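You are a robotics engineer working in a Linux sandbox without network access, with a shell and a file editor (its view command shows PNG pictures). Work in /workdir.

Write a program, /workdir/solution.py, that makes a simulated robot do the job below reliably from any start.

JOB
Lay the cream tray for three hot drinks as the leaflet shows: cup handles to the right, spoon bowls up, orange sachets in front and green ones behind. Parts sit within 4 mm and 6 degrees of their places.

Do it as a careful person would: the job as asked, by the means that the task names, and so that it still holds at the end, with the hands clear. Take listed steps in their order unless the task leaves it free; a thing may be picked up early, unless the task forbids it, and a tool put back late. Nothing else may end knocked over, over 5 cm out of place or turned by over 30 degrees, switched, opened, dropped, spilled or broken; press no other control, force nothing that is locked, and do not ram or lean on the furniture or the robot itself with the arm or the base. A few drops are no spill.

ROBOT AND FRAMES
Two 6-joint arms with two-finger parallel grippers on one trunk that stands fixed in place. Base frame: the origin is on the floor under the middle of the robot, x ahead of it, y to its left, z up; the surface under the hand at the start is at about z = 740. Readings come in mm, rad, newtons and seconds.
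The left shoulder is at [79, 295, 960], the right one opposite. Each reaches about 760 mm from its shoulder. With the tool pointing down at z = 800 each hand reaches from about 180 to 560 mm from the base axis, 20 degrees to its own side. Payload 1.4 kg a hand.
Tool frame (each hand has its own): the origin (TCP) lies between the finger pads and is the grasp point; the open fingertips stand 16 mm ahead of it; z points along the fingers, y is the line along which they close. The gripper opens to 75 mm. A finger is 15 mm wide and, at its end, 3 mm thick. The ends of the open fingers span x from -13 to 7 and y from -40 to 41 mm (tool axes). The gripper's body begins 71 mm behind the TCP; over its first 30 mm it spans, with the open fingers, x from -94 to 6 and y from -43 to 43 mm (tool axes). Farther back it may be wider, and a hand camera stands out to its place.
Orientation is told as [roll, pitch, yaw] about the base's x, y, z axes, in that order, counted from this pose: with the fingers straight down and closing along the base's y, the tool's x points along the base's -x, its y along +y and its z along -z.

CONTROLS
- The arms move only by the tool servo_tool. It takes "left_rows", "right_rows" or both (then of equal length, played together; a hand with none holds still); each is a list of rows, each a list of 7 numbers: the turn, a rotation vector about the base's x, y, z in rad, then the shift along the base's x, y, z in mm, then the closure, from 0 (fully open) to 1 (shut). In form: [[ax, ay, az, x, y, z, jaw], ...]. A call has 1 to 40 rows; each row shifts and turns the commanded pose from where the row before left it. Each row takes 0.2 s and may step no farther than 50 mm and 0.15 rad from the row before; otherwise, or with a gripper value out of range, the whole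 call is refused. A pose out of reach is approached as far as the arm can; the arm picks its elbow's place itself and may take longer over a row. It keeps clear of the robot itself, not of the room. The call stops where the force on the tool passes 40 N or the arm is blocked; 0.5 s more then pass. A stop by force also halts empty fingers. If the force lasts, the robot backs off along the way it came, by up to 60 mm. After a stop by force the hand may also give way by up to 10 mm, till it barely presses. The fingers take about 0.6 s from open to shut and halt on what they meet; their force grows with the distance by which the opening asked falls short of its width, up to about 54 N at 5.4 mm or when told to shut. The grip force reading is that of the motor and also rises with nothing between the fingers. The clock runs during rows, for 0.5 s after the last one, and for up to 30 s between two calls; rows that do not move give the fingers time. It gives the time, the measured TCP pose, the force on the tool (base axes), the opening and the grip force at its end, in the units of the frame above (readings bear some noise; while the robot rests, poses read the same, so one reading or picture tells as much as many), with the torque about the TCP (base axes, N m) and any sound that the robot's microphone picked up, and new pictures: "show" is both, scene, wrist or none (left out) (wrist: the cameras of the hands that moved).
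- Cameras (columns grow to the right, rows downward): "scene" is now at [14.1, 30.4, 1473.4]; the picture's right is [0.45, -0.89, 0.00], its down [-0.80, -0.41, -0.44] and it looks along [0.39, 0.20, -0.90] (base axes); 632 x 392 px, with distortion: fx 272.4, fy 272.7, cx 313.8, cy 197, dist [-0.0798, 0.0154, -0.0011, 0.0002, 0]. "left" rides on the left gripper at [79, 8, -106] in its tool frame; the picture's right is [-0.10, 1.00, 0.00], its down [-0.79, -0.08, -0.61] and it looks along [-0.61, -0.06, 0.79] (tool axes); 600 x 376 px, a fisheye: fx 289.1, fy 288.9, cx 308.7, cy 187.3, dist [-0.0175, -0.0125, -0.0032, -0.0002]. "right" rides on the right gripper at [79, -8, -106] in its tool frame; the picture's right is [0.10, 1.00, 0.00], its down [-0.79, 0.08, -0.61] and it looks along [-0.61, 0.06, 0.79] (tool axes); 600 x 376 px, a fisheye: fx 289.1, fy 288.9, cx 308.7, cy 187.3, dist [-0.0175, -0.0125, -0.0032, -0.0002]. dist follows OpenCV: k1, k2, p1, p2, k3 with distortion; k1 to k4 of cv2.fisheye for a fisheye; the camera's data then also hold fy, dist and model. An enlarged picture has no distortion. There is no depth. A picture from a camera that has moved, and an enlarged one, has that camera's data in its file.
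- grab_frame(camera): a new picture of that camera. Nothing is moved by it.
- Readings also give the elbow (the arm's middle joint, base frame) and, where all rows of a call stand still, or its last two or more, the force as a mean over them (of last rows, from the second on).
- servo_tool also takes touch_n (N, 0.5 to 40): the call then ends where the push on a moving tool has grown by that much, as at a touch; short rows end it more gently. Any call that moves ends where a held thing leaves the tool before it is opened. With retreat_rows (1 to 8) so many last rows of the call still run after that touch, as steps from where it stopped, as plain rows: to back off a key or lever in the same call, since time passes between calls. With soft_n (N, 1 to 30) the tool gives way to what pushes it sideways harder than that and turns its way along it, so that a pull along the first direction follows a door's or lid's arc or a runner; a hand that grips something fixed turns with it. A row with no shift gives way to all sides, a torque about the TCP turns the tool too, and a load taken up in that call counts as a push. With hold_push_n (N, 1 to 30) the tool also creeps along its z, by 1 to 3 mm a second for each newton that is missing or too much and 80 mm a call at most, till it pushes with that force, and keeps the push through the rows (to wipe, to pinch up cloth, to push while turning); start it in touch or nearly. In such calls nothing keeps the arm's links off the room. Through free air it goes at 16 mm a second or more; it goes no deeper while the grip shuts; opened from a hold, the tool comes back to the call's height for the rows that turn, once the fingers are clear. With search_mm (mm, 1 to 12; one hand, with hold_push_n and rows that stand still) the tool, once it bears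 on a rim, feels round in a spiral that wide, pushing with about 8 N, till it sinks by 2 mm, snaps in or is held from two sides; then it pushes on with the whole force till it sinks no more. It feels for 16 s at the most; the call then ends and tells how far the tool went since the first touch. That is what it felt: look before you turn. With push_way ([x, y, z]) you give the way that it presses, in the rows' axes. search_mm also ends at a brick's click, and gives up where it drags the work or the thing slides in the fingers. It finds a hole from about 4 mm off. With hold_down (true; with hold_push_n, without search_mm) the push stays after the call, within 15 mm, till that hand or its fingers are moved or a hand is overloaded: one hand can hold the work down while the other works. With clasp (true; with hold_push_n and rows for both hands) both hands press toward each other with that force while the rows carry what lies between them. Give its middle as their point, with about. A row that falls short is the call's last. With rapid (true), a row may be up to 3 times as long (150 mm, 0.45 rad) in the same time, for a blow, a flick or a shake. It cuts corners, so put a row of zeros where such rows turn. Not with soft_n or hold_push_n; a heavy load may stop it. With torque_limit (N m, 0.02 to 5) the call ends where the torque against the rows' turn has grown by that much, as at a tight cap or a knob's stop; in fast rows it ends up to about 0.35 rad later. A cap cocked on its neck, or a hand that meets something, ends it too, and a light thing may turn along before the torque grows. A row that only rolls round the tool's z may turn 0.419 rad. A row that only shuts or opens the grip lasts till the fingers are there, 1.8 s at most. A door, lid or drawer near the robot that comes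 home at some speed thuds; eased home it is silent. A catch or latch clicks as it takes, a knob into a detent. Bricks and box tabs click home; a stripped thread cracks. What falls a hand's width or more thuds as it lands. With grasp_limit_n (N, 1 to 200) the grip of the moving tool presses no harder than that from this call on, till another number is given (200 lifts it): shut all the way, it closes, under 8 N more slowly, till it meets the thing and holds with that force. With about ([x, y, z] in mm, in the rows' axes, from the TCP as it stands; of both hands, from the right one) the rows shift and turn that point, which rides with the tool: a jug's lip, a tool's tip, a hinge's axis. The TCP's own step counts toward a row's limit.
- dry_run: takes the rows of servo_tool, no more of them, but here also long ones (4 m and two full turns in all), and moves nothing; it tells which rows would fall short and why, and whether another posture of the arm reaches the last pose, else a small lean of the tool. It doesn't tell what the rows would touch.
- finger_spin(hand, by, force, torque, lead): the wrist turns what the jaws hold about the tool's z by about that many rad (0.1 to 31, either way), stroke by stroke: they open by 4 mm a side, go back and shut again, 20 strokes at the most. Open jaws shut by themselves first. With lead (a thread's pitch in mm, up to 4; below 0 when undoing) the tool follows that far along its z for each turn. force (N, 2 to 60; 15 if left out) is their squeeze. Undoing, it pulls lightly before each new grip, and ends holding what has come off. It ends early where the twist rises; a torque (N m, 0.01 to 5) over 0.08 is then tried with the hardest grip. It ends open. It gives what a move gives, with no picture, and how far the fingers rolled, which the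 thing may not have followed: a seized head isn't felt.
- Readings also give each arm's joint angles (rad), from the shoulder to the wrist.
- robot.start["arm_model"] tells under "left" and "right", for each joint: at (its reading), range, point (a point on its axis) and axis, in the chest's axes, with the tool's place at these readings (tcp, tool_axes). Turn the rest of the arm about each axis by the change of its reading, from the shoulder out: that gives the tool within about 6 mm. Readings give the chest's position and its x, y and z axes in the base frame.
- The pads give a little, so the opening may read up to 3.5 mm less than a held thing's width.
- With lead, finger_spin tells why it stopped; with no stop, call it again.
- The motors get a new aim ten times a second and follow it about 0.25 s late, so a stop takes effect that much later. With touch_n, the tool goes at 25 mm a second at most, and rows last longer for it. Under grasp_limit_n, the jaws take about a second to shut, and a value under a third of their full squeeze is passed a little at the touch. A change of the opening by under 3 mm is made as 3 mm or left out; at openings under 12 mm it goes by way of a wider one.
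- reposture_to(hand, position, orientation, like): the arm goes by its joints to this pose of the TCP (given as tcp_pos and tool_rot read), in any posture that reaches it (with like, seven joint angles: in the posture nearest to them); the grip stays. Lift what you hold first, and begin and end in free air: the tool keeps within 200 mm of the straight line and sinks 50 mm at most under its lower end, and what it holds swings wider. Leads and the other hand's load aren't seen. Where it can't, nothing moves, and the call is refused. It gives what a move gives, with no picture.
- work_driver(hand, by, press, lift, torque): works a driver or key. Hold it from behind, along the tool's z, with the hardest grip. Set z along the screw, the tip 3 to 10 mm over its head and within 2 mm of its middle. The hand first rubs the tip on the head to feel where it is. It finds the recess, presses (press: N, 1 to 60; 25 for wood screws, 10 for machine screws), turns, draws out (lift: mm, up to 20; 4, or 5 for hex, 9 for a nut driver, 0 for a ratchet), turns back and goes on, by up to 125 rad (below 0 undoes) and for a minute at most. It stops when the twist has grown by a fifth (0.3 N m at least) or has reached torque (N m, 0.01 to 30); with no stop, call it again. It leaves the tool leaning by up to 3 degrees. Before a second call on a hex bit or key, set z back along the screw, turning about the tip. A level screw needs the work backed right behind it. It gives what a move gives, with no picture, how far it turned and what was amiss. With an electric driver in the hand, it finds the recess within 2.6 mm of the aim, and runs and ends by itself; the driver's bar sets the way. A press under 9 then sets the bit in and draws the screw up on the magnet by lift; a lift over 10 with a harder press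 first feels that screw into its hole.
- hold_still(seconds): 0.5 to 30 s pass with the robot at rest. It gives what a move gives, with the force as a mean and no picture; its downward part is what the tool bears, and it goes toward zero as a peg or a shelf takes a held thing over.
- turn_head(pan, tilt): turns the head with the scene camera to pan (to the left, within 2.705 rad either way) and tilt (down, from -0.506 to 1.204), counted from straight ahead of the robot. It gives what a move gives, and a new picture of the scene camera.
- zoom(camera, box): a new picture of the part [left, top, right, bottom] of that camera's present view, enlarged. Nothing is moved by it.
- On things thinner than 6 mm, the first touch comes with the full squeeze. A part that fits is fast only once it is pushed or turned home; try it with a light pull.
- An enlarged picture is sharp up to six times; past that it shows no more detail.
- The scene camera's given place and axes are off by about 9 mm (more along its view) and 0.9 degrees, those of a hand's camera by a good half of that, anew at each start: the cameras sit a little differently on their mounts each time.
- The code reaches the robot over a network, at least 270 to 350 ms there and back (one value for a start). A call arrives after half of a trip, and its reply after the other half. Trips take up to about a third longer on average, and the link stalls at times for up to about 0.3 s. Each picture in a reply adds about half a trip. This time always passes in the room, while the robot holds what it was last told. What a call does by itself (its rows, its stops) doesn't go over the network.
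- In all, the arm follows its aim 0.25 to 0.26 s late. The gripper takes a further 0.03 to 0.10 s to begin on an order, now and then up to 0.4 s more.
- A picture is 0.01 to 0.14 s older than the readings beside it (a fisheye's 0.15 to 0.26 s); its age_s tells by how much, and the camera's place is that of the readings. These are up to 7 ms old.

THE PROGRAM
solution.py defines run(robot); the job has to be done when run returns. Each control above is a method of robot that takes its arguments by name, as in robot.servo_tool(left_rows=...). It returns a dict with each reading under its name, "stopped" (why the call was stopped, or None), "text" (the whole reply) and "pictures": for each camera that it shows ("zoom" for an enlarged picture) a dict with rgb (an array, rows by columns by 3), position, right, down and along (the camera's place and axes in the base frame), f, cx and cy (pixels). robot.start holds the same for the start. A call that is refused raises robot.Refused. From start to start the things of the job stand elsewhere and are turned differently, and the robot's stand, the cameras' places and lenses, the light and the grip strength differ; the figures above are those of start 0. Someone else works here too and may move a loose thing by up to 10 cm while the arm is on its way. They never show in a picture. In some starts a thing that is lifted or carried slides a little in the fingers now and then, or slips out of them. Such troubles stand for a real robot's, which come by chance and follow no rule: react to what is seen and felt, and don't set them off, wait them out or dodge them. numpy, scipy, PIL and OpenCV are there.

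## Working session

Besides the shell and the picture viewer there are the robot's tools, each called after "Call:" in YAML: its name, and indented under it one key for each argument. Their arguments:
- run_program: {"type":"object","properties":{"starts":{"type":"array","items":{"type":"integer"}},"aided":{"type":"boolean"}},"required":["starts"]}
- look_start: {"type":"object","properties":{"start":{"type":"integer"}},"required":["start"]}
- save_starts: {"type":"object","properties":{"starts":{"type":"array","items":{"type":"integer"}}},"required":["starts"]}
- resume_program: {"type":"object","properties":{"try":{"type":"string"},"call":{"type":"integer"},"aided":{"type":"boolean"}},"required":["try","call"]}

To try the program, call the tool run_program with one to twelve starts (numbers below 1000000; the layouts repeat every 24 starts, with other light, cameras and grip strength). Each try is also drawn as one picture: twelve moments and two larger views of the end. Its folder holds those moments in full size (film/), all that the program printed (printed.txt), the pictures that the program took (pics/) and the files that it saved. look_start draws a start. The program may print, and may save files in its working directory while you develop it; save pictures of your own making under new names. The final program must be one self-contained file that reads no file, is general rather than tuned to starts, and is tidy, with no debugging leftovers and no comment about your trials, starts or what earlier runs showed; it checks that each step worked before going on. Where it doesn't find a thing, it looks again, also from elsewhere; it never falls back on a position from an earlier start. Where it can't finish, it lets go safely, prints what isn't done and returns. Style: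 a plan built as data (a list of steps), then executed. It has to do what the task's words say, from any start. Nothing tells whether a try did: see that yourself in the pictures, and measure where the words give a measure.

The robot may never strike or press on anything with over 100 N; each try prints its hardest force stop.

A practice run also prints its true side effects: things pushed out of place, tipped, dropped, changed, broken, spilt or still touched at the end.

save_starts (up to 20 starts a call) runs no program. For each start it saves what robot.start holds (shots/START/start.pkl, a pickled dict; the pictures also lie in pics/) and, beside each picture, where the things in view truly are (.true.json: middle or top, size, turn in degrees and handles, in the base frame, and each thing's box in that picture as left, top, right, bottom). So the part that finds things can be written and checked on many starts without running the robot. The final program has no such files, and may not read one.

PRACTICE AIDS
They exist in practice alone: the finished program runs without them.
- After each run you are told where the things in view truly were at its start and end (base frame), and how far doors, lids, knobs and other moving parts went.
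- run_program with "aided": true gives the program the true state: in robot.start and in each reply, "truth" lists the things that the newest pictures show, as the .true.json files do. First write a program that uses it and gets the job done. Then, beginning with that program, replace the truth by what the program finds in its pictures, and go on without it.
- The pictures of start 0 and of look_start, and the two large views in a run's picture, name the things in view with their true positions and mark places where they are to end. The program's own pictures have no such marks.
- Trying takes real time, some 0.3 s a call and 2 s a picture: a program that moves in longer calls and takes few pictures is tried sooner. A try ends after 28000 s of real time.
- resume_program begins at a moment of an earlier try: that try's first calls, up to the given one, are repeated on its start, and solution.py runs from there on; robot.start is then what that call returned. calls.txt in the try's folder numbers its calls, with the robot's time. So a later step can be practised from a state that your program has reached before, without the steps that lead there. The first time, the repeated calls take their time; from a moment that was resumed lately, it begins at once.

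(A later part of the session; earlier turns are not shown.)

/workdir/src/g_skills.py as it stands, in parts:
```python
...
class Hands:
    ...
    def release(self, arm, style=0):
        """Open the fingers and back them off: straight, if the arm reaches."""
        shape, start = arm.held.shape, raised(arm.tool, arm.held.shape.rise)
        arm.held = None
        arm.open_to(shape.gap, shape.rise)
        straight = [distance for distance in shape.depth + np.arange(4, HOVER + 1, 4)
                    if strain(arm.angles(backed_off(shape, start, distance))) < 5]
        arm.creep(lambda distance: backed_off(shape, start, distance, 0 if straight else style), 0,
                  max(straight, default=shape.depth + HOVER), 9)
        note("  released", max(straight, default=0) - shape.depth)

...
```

View /workdir/m.png

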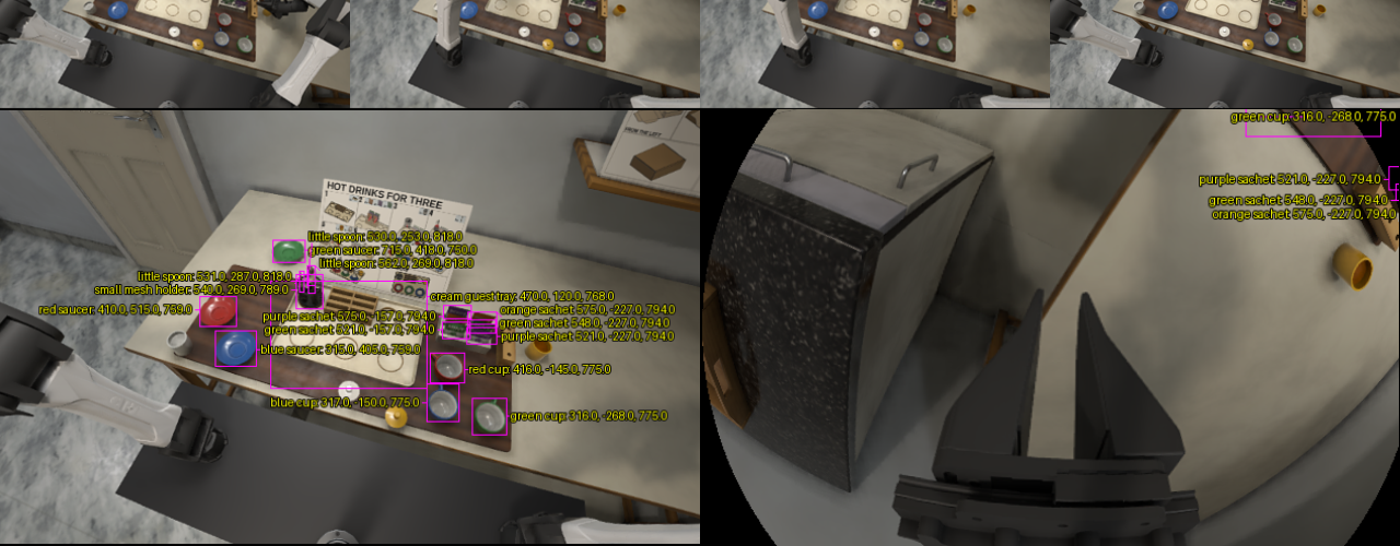

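```bash
cd /workdir; for s in 85 91 73 82 86 79 80; do echo $s; awk '/^===== spoon/{p=1} p' runs/030_start$s/log.txt | grep -E "^(  put cost|  lower 0|  released|placed spoon)" | sed -E 's/  put cost [0-9.]+ /\n/; s/  lower 0 (\[[^]]*\]).*/\1/; s/  released/rel/; s/placed spoon .*mine ([^ ]+) ([^ ]+) .*TRUE ([^ ]+) ([^ ]+) [^ ]+ [^ ]+ ([^ ]+)/T \3 \4 t\5/' | tr '\n' ' ' | sed -E 's/(t[0-9.]+) /\1\n/g; s/ +/ /g; s/rel [-0-9.]+ +(\[)/\1/g' ; done | cut -c1-130
```

```text
85
[ inf inf 10.4] [ 0.6 1.2 -0.2 2.5 1.6 -0.1] rel -22.0 T 86.0 150.0 t6.0
 [inf inf 5.1] [-0.1 0.6 -1.1 0.8 1.0 -1.4] rel 4.0 T 86.0 149.0 t5.0
 [inf inf 6.9] [ 0.1 -1.1 -0.2 -1.6 1.7 0.6] rel 16.0 T 86.0 148.0 t6.0
 [inf inf 5.2] [-0.1 -0.7 0.9 0.1 0.7 0.4] rel -22.0 T 86.0 149.0 t3.0
[2.8 inf inf] [ 1.9 -0.9 -3.1 1.0 -1.9 0.1] rel 24.0 T 60.0 134.0 t2.0
 [inf inf 4.6] [ 0.2 0.4 -1.8 -0.5 0.7 -1.3] rel -22.0 T 56.0 132.0 t5.0
 [2.2 inf inf] [-0.1 0.9 -2.3 0.4 0.4 0.0] rel 24.0 T 59.0 132.0 t0.0
[30.3 32.4 11.1] [-0.0 0.5 -1.7 0.9 1.5 -0.4] rel 24.0 T 61.0 167.0 t3.0
91
[inf inf 7.7] [-0.8 -1.3 -2.9 -1.5 1.7 1.1] rel -22.0 T 87.6 149.5 t5.0
 [inf 6.9 4.3] [-0.3 0.7 -2.8 0.5 0.6 1.9] rel 24.0 T 88.6 147.5 t5.0
 [inf 9.2 5.0] [-0.5 0.3 -1.4 1.1 1.2 -0.0] rel 24.0 T 88.6 147.5 t4.0
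[inf 3.8 inf] [ 0.2 -0.9 -3.2 0.5 0.8 1.4] rel 8.0 T 59.3 131.0 t5.0
 [14.2 16.2 6.4] [-0.3 1.0 -1.5 0.4 1.5 0.6] rel 24.0 T 63.3 130.9 t3.0
 [4.1 6.1 inf] [ 0.0 1.0 -2.3 0.2 -1.4 0.8] rel 24.0 T 62.3 130.9 t0.0
 [ inf inf 26.3] [ 1.6 0.8 -1.4 -0.9 1.7 -0.7] rel 24.0 T 87.6 148.5 t6.0
 [inf inf 5.6] [-0.6 0.2 -1.7 0.4 1.7 -0.9] rel 12.0 T 87.6 149.5 t5.0
 [0.7 inf inf] [ 0.5 0.5 -2.9 0.7 -1.3 -0.2] rel 24.0 T 63.3 132.9 t2.0
[10.5 12.5 9.0] [ 0.9 0.6 -2.2 1.1 2.3 -0.1] rel 24.0 T 57.9 168.0 t4.0
 [3.5 5.5 inf] [ 0.5 -1.2 -2.1 -0.1 -0.9 -0.1] rel 24.0 T 63.9 167.9 t0.0
 [inf inf 9.0] [-0.7 0.0 -2.3 0.4 1.2 -0.7] rel 16.0 T 88.6 150.5 t4.0
73
[inf inf 6.6] [ -1.5 -2.9 -19.1 -3.5 3.8 1.5] [ 0.2 -1.6 -1.3 -0.6 0.9 0.1] rel -22.0 T 88.0 147.0 t4.0
 [0.0] [ 0.2 -0.2 -0.3 -0.2 -0.5 -0.0] [inf 9.8 4.4] [-2.1 -0.6 -0.9 -0.6 2.0 -0.3] rel 24.0 T 88.0 149.0 t4.0
[3.2 inf inf] [ 0.2 0.3 -3.0 1.6 0.2 -0.1] rel 24.0 T 62.0 132.0 t0.0
 [inf inf 6.4] [ 0.3 0.8 -2.2 0.2 1.0 -0.7] rel 12.0 T 62.0 131.0 t0.0
[10.6 inf inf] [ 0.4 0.9 -2.5 0.7 -1.1 -0.9] rel 24.0 T 61.0 164.0 t2.0
82
[inf 3.8 inf] [ 0.0 -0.7 -2.0 -1.7 2.8 0.7] rel 12.0 T 87.0 148.0 t4.0
 [1.5 inf inf] [ 1.6 -0.1 -3.5 -0.7 -0.9 0.4] rel 24.0 T 90.0 148.0 t1.0
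[inf 7.8 6.6] [ 1.2 -0.8 -2.8 -1.4 0.9 0.8] rel 8.0 T 56.0 132.0 t5.0
 [1.5 inf inf] [ 1.4 -0.4 -3.5 -0.2 -0.0 -1.7] rel 24.0 T 89.0 147.0 t2.0
 [1.7 inf inf] [ 0.3 1.3 -2.8 -0.0 -0.3 -0.4] rel 24.0 T 62.0 132.0 t1.0
[44.9 47.1 12.8] [ 1.6 1.4 -1.9 0.9 1.3 0.1] rel 24.0 T 60.0 166.0 t0.0
 [0.2 inf inf] [ 0.8 0.9 -2.7 0.5 -1.0 -1.2] rel 24.0 T 64.0 166.0 t2.0
 [ inf 5.9 20.8] [ 0.9 0.5 -1.8 -0.1 1.6 1.6] rel 24.0 T 87.0 150.0 t5.0
 [4.8 2.9 inf] [-0.1 -1.9 -4.4 -1.2 1.0 -0.1] rel 24.0 T 91.0 151.0 t0.0
 [1.6 inf inf] [-0.9 1.1 -3.8 1.3 0.1 -2.7] rel 24.0 T 61.0 133.0 t0.0
86
[inf inf 7.2] [-0.4 -0.7 -1.2 0.4 0.2 -1.9] rel -22.0 T 90.0 149.0 t4.0
[5.4 inf inf] [-0.3 -0.5 -1.8 1.1 0.1 -0.7] rel 24.0 T 62.0 131.0 t0.0
[36.8 38.8 11.1] [-0.8 -0.6 -2.8 1.0 3.1 1.9] rel 24.0 T 58.0 169.0 t4.0
 [ inf 12.8 12.7] [-1.1 0.2 -2.6 0.7 1.3 -0.3] rel 24.0 T 88.0 150.0 t5.0
 [3.8 5.8 inf] [ 0.3 1.0 -3.4 0.0 0.3 0.6] rel 24.0 T 61.0 131.0 t1.0
 [4.0 6.0 inf] [-0.5 0.3 -1.2 -0.4 -0.4 -1.4] rel 24.0 T 62.0 167.0 t0.0
 [ inf 22.1 6.2] [-0.9 0.8 -2.9 0.9 0.6 -0.1] rel 4.0 T 90.0 150.0 t3.0
79
[2.7 inf inf] [-0.6 -1.1 -3.1 -0.5 -0.5 1.8] rel 24.0 T 92.4 149.6 t2.0
 [0.1 inf inf] [ 0.9 -0.6 -2.8 -0.3 -1.0 0.0] rel 24.0 T 93.4 149.7 t0.0
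 [2.7 inf inf] [ 1.7 0.4 -2.4 -0.1 0.3 0.8] rel 24.0 T 61.7 132.1 t1.0
 [0.1 inf inf] [-1.2 -0.2 -2.8 0.5 -0.2 -0.7] rel 24.0 T 93.4 149.7 t0.0
 [0.5 inf inf] [-0.2 1.1 -3.4 0.8 -0.2 0.6] rel 24.0 T 62.7 132.1 t0.0
 [28.0 30.0 8.7] [ 0.1 0.2 -2.7 0.1 1.6 1.5] rel 24.0 T 58.0 170.0 t4.0
 [1.5 inf inf] [ 0.6 1.1 -2.8 0.4 -0.8 -0.9] rel 24.0 T 60.1 167.1 t0.0
80
[inf 3.9 inf] [ 0.2 1.2 -1.6 2.5 1.5 -1.8] rel -22.0 T 89.0 150.0 t3.0
[ inf 17.1 7.5] [-0.0 2.0 -2.4 2.6 2.0 -0.6] rel 24.0 T 58.0 133.0 t5.0
 [1.5 inf inf] [ 0.4 0.5 -2.6 0.5 0.9 -0.5] rel 24.0 T 60.0 132.0 t0.0
 [0.3 inf inf] [-0.5 0.7 -2.2 0.7 -0.1 -0.9] rel 24.0 T 91.0 149.0 t0.0
[39.8 42.2 12.1] [-0.9 -0.6 -2.2 0.0 2.1 0.8] rel 24.0 T 63.0 168.0 t2.0
 [1.2 inf inf] [-0.7 1.1 -3.3 0.3 -0.4 0.7] rel 24.0 T 91.0 148.0 t0.0
 [2.1 inf inf] [ 0.3 0.2 -2.0 -0.0 -0.3 -1.4] rel 24.0 T 63.0 132.0 t0.0
```

```bash
cd /workdir; wc -l src/*.py; cat src/a_geom.py src/b_arm.py
```

```text
    94 src/a_geom.py
   295 src/b_arm.py
   254 src/c_view.py
   484 src/d_shapes.py
   467 src/e_world.py
   303 src/f_plan.py
   246 src/g_skills.py
   268 src/h_run.py
  2411 total
from collections import Counter, defaultdict
from contextlib import suppress
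from dataclasses import dataclass, replace
from functools import cache
from heapq import heappop, heappush
from itertools import product

import cv2
import numpy as np
from scipy.linalg import block_diag
from scipy.ndimage import maximum_filter
from scipy.spatial.distance import cdist
from scipy.spatial.transform import Rotation

# ------------------------------------------------------------------ geometry
# Poses are 4 x 4 matrices, lengths are in mm.

X, Y, Z = np.eye(3)
DEG = np.pi / 180


def unit(v):
    v = np.asarray(v, float)
    return v / np.maximum(np.linalg.norm(v, axis=-1, keepdims=True), 1e-9)


def pose(position=(0, 0, 0), rotation=None):
    T = np.zeros(np.shape(position)[:-1] + (4, 4)) + np.eye(4)
    T[..., :3, 3] = position
    if rotation is not None:
        T[..., :3, :3] = rotation
    return T


def rotvec_matrix(v):
    return cv2.Rodrigues(np.asarray(v, float))[0]


def rotvec(R):
    return Rotation.from_matrix(R[:3, :3]).as_rotvec()


def shift(x=0.0, y=0.0, z=0.0):
    return pose((x, y, z))


def turn(axis, degrees):
    return pose(rotation=rotvec_matrix(axis * degrees * DEG))


def inverse(T):
    return pose(-T[:3, :3].T @ T[:3, 3], T[:3, :3].T)


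def apply(T, points):
    points = np.asarray(points, float)
    return points @ np.swapaxes(T[..., :3, :3], -1, -2) + (T[..., None, :3, 3] if points.ndim > 1 else T[..., :3, 3])


def nudged(T, delta):
    """T shifted by delta[:3] (mm) and turned about its own origin by delta[3:] (degrees), in outer axes."""
    return pose(T[:3, 3] + delta[:3], rotvec_matrix(np.asarray(delta[3:]) * DEG) @ T[:3, :3])


def difference(A, B):
    """The delta for which nudged(B, delta) is A."""
    return np.r_[A[:3, 3] - B[:3, 3], rotvec(A[:3, :3] @ B[:3, :3].T) / DEG]


def yaw_of(T):
    return np.arctan2(T[1, 0] - T[0, 1], T[0, 0] + T[1, 1]) / DEG


def tilt_of(T):
    return np.arccos(np.clip(T[2, 2], -1, 1)) / DEG


def wrap(degrees, period=360.0):
    return (degrees + period / 2) % period - period / 2


def upright(x, y, z, yaw=0.0):
    return shift(x, y, z) @ turn(Z, yaw)


def norm(v):
    return float(np.linalg.norm(v))

def note(*words):
    pass

def record(*things):
    pass


# ------------------------------------------------------------------ arm kinematics

DOWN = pose(rotation=np.diag([-1.0, 1.0, -1.0]))
# The joints' ranges for commands, and the narrower ones for plans.
# The elbow is kept bent: near its straight pose, friction reads as a large force.
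RANGES = np.array([[-2.5, 2.5], [-1.5, 2.04], [0.48, 3.03], [-1.525, 1.525], [0.2, 2.94], [-2.045, 2.045]])
LIMITS = RANGES + np.outer([0.1, 0.05, 0.08, 0.025, 0.1, 0.035], [1, -1])
UPPER_ARM, FOREARM, FOREARM_BEND, WRIST_LINK = 264.0, np.hypot(60, 245), np.arctan2(60, 245), 74.0
WRIST_IN_TOOL = np.array([-44.0, 0.0, -166.3])

LINK_MASSES = ((1, (80, 0, 1090), 1.2), (2, (50, 0, 1350), 1.0), (3, (0, 0, 1520), 0.45), (4, (20, -10, 1543), 0.4),
               (5, (25, -80, 1543), 0.7))
ARM_SPHERES = {0: [(70, 0, 930, 55)],
               1: [(80, 0, z, 48) for z in range(970, 1230, 42)],
               2: [(70, 0, 1240, 52), (25, 0, 1280, 45)] + [(20, 0, z, 40) for z in range(1315, 1480, 38)],
               3: [(-5, 0, 1505, 36), (-35, 0, 1543, 38)],
               4: [(20, 0, 1543, 38)]}


def hand_spheres(width, side):
    """Spheres (x, y, z, radius) that fill the gripper and its camera, in the tool frame."""
    balls = []
    for z, back, thickness in ((14, -6, 3), (9, -10, 4), (3, -15, 5.2), (-4, -21, 6.2), (-12, -29, 7.6), (-21, -37, 11),
                               (-31, -46, 15), (-42, -62, 20), (-56, -92, 23.5)):
        r = thickness / 2
        for x in np.linspace(back + r, 6.3 - r, int(np.ceil((6.3 - back) / max(5, thickness))) + (z < -25)):
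            balls += [(x, s * (width / 2 + r), z, r) for s in (1, -1)]
    balls += [(x, y, -76, 15) for x in np.linspace(-82, -7, 5) for y in np.linspace(-29, 29, 4)]
    balls += [(-44, 0, z, 31) for z in (-103, -130)] + [(-82, 0, -98, 16)]
    balls += [(x, 0, -119, 11) for x in range(-5, 70, 16)] + [(83, 8 * side, -119, 24)]
    return np.array(balls, float)


def moved_spheres(T, spheres):
    centres = apply(T, spheres[:, :3])
    return np.concatenate([centres, np.broadcast_to(spheres[:, 3:], centres[..., :1].shape)], -1)


class Chain:
    """Forward and closed-form inverse kinematics of one arm; side is 1 for the left one, -1 for the right."""

    def __init__(self, side):
        self.side = side
        self.points = np.array([[60, 0, 919], [80, 0, 960], [80, 0, 1224], [20, 0, 1469], [20, 0, 1543],
                                [20, 0, 1543]]) + 300.0 * side * Y
        self.axes = np.array([-side * Z, Y, Y, Y, -side * X, Y])
        self.generators = [np.cross(np.eye(3), axis) for axis in self.axes]
        self.rest = pose((64, 133.7 * side, 1543), np.array([X, -side * Z, side * Y]))

    def links(self, q):
        """The motion of each link from its place at zero angles, for angles (..., 6)."""
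        T, moves = np.eye(4), []
        for i, (point, K) in enumerate(zip(self.points, self.generators)):
            angle = np.asarray(q)[..., i, None, None]
            R = np.eye(3) + np.sin(angle) * K + (1 - np.cos(angle)) * (K @ K)
            T = T @ pose(point - R @ point, R)
            moves.append(T)
        return moves

    def tool(self, q):
        return self.links(q)[-1] @ self.rest

    def spheres(self, q):
        """Spheres (x, y, z, radius) that fill the arm up to the wrist."""
        moves = self.links(q)
        return np.concatenate([moved_spheres(moves[link], np.array(balls, float) + [0, 300 * self.side, 0, 0])
                               for link, balls in ARM_SPHERES.items()], -2)

    def weight_torques(self, q):
        moves, torques = self.links(q), np.zeros(np.shape(q))
        for link, centre, mass in LINK_MASSES:
            at = apply(moves[link], np.multiply(centre, [1, self.side, 1]) + 300 * self.side * Y)
            for j in range(1, link + 1):
                lever, axis = (at - apply(moves[j], self.points[j])) / 1000, moves[j][..., :3, :3] @ self.axes[j]
                torques[..., j] += 9.81 * mass * (axis[..., 1] * lever[..., 0] - axis[..., 0] * lever[..., 1])
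        return torques

    def joints(self, T):
        """Joint angles for tool poses (..., 4, 4); for one out of reach, those that come nearest."""
        R, s = T[..., :3, :3], self.side
        wrist = T[..., :3, 3] + R @ WRIST_IN_TOOL - [60, 300 * s, 960]
        heading = np.arctan2(wrist[..., 1], wrist[..., 0])
        out = np.stack([np.cos(heading), np.sin(heading), 0 * heading], -1)
        across = np.cross(Z, out)
        z = R[..., 2]
        z_out = (z * out).sum(-1)
        pitch = np.arctan2(z_out, z[..., 2]) % (2 * np.pi)
        yaw = np.arctan2(np.hypot(z_out, z[..., 2]), -s * (z * across).sum(-1))
        r = (wrist * out).sum(-1) - 20 - WRIST_LINK * np.sin(pitch)
        h = wrist[..., 2] - WRIST_LINK * np.cos(pitch)
        span = np.hypot(r, h)
        cosine = (span ** 2 - UPPER_ARM ** 2 - FOREARM ** 2) / (2 * UPPER_ARM * FOREARM)
        bend = np.arccos(np.clip(cosine, -1, np.cos(RANGES[2, 0] - FOREARM_BEND)))
        shoulder = np.arctan2(r, h) - np.arctan2(FOREARM * np.sin(bend), UPPER_ARM + FOREARM * np.cos(bend))
        elbow = bend + FOREARM_BEND
        x0 = np.cos(pitch)[..., None] * out - np.sin(pitch)[..., None] * Z
        roll = -s * np.arctan2((R[..., 0] * np.cross(z, x0)).sum(-1), (R[..., 0] * x0).sum(-1))
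        return np.stack([-s * heading, shoulder, elbow, pitch - shoulder - elbow, yaw, roll], -1)


# The readings come from the motors. What lies between them and the true hand is estimated from the hand camera:
# joint offsets, place of the arm's base, camera mount, sag under weight, backlash, and a rest that fades with motion.
OFFSET, BASE, MOUNT, SAG, BACKLASH, REST = (slice(6 * i, 6 * i + 6) for i in range(6))
ERROR_MEAN = np.r_[np.zeros(18), 0, 0.02, 0.09, 0.35, 0.3, 0, -.09, -.05, 0, -.05, -.11, -.12, np.zeros(6)]
REST_SPREAD = np.array([0.7, 0.7, 0.6, 0.12, 0.12, 0.14])
ERROR_SPREAD = np.r_[1.0, 1.2, 1.2, 2.5, 2.0, 2.5, 12, 12, 5, 0.6, 0.7, 0.8, 5, 5, 5, 0.2, 0.15, 0.2,
                     1e-3, 0.05, 0.08, 0.25, 0.4, 0.1, np.full(6, 0.04), REST_SPREAD]
FULL_OPENING = 75.0
PARKED = {"left": np.array([-1.7, .25, 1.55, 1.34, 1.57, 0]), "right": np.array([-1.2, .25, 1.55, 1.34, 1.57, 0])}


class Trouble(Exception):
    """Something did not go as planned."""


class NoWay(Trouble):
    """An arm cannot get to where it should."""


class Arm:
    """One arm: its readings, the estimate of where its hand truly is, and its motions."""

    def __init__(self, robot, name):
        self.robot, self.name = robot, name
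        self.side = 1 if name == "left" else -1
        self.chain = Chain(self.side)
        s = self.side
        self.drawn_mount = pose((79.5, 8 * s, -106), Rotation.from_matrix(
            np.array([[-.098 * s, .995, 0], [-.788, -.078 * s, -.611], [-.608, -.06 * s, .792]]).T).as_matrix())
        self.errors, self.covariance = ERROR_MEAN.copy(), np.diag(ERROR_SPREAD ** 2)
        self.q, self.play = None, np.zeros(6)
        self.held = self.held_width = self.grip = self.first_grip = None
        self.read(robot.start)
        self.command = self.reading.copy()
        self.closure = float(np.clip(1 - self.width / FULL_OPENING, 0, 1))

    def read(self, reply):
        name = self.name
        rotation = Rotation.from_euler("xyz", reply[name + "_tool_rot"]).as_matrix()
        self.reading = pose(reply[name + "_tcp_pos"], rotation) @ DOWN
        self.width = float(reply[name + "_grip_width"])
        self.force = np.array(reply[name + "_wrist_force"], float)
        q = np.delete(np.array(reply[name + "_joint angles"], float), 2)
        if self.q is not None:
            self.play = np.clip(self.play + (q - self.q) / 0.004, -1, 1)
            keep = np.ones(len(self.errors))
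            keep[REST] = np.exp(-norm(q - self.q) / 0.6)
            self.errors *= keep
            self.covariance *= np.outer(keep, keep)
            self.covariance[REST, REST] += np.diag((1 - keep[REST] ** 2) * REST_SPREAD ** 2)
        self.q = q
        self.update()

    def update(self):
        self.tool = self.true_pose(self.errors, self.chain.weight_torques(self.q))
        if self.held:
            self.held.pose = self.tool @ self.grip

    def base(self, errors):
        foot = shift(60, 300 * self.side, 960)
        return nudged(foot, errors[BASE]) @ inverse(foot)

    def bending(self, errors, torques):
        return DEG * (errors[OFFSET] + errors[SAG] * torques + errors[BACKLASH] * self.play)

    def true_pose(self, errors, torques):
        T = self.base(errors) @ self.chain.tool(self.q + self.bending(errors, torques))
        return nudged(T @ inverse(self.chain.tool(self.q)) @ self.reading, errors[REST])

    def angles(self, T):
        """The angles that the motors read when the tool truly is at these poses."""
        q = self.chain.joints(inverse(self.base(self.errors)) @ T)
        return q - self.bending(self.errors, self.chain.weight_torques(q))

    def tool_at(self, q):
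        return self.base(self.errors) @ self.chain.tool(q + self.bending(self.errors, self.chain.weight_torques(q)))

    @property
    def mount(self):
        return nudged(self.drawn_mount, self.errors[MOUNT])

    @property
    def parked(self):
        return norm(self.q - PARKED[self.name]) < 0.2

    def spheres(self, tool=None):
        """Spheres that fill the arm and the hand as they stand."""
        tool = self.tool if tool is None else tool
        return np.vstack([self.chain.spheres(self.chain.joints(tool)),
                          moved_spheres(tool, hand_spheres(self.width, self.side))])

    def as_read(self, target):
        """The pose that the motors read when the tool truly is at the target."""
        return self.chain.tool(self.angles(nudged(target, -self.errors[REST])))

    def camera_belief(self):
        """The camera's estimated pose, and how it depends on the error parameters."""
        torques = self.chain.weight_torques(self.q)

        def camera(e):
            return self.true_pose(e, torques) @ nudged(self.drawn_mount, e[MOUNT])
        C = camera(self.errors)
        steps = 0.01 * np.eye(len(self.errors))
        return C, np.array([difference(camera(self.errors + d), C) / 0.01 for d in steps]).T

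    def learn(self, jacobian, mean, covariance):
        """Take in what a fit found about a quantity that depends on the error parameters as the jacobian tells."""
        before = jacobian @ self.covariance @ jacobian.T
        gain = self.covariance @ jacobian.T @ np.linalg.inv(before)
        self.errors = self.errors + gain @ mean
        self.covariance = self.covariance - gain @ (before - covariance) @ gain.T
        self.update()

    def check_grip(self):
        """Fingers that have shut farther than the held thing allows have lost it."""
        if self.held and self.closure == 1 and self.width < self.held_width - max(1.7, self.held_width / 6):
            thing, self.held = self.held, None
            thing.lose()
            self.command = self.reading.copy()
            raise Trouble(f"the {thing.name} slipped from the {self.name} hand")

    def play_rows(self, commands, rest=1, **options):
        """Lead the commanded pose through these poses, one row each."""
        commands = list(commands)
        commands += [commands[-1] if commands else self.command] * rest
        for first in range(0, len(commands), 40):
            rows = []
            for T in commands[first:first + 40]:
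                d = difference(T, self.command)
                rows.append([float(v) for v in (*d[3:] * DEG, *d[:3], self.closure)])
                self.command = T
            reply = self.robot.servo_tool(**{self.name + "_rows": rows}, **options)
            self.read(reply)
            self.check_grip()
            short = [v for k, v in reply.items() if k.startswith(self.name + " hand") and isinstance(v, str)]
            if reply["stopped"] or short:
                self.command = self.reading.copy()
                raise Trouble(f"the {self.name} arm stopped: {reply['stopped'] or short[0]}")
        return reply

    def follow(self, poses, pace, rest=1, **options):
        """Lead the commanded pose along these poses at up to pace mm a row, easing in and out."""
        postures = np.clip(self.chain.joints(np.array([self.command, *poses])), *RANGES.T)
        poses = [self.command, *self.chain.tool(postures[1:])]
        gaps = [difference(b, a) for a, b in zip(poses, poses[1:])]
        turns = np.abs(np.diff(postures, axis=0)).max(1)
        lengths = [max(norm(d[:3]), 6 * norm(d[3:]), 200 * a, 1e-6) for d, a in zip(gaps, turns)]
        marks, speeds = np.r_[0, np.cumsum(lengths)], np.zeros(0)
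        while speeds.sum() * pace < marks[-1]:
            rising = np.arange(len(speeds) + 1) + 1
            speeds = np.minimum(1, np.minimum(rising, rising[::-1]) / 3)
        commands = []
        for s in np.cumsum(speeds) / speeds.sum() * marks[-1]:
            i = min(np.searchsorted(marks, s) - 1, len(gaps) - 1)
            commands.append(nudged(poses[i], gaps[i] * (s - marks[i]) / lengths[i]))
        self.play_rows(commands, rest, **options)

    def swing(self, postures, pace=36.0):
        """Go through these angles of the motors, all joints together."""
        postures = [self.chain.joints(self.command), *postures]
        self.follow(self.chain.tool(np.vstack([np.linspace(a, b, 13)[1:] for a, b in zip(postures, postures[1:])])), pace)

    def miss(self, target, point=(0, 0, 0)):
        """What this point of the tool still lacks of its place when the tool is at the target."""
        return difference(target @ shift(*point), self.tool @ shift(*point))

    def step(self, target, pace=10.0):
        """The soft joints trail their command: move and turn it on by what the tool still lacks of the target."""
        self.follow([nudged(self.command, difference(self.as_read(target), self.as_read(self.tool)))], pace)

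    def creep(self, target, start, end, stride, point=(0, 0, 0), gain=(0.6, 0.6, 0.6)):
        """Follow target(s) from start to end in short steps, each of which makes up for part of the point's miss.

        The turn is left alone: the wrist's joints stick and slip when they are told to make small moves.
        """
        marks = np.linspace(start, end, max(int(np.ceil(abs(end - start) / stride)), 1) + 1)
        for a, b in zip(marks, marks[1:]):
            move = difference(target(b), target(a)) + np.r_[gain * self.miss(target(a), point)[:3], 0, 0, 0]
            self.follow([nudged(self.command, move)], max(6.0, stride))

    def settle(self, target, point=(0, 0, 0), within=0.7):
        for _ in range(4):
            if norm(self.miss(target, point)[:3] * [1, 1, 0.5]) > within:
                self.creep(lambda _: target, 0, 0, 1, point)

    def open_to(self, width, rise=0.0):
        self.closure = float(np.clip(1 - width / FULL_OPENING, 0, 1))
        if abs(self.width - width) > 2:
            self.play_rows([self.command, shift(z=rise) @ self.command], 1)

    def squeeze(self, newtons):
        self.closure = 1.0
        self.play_rows([], 5, grasp_limit_n=newtons)
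```

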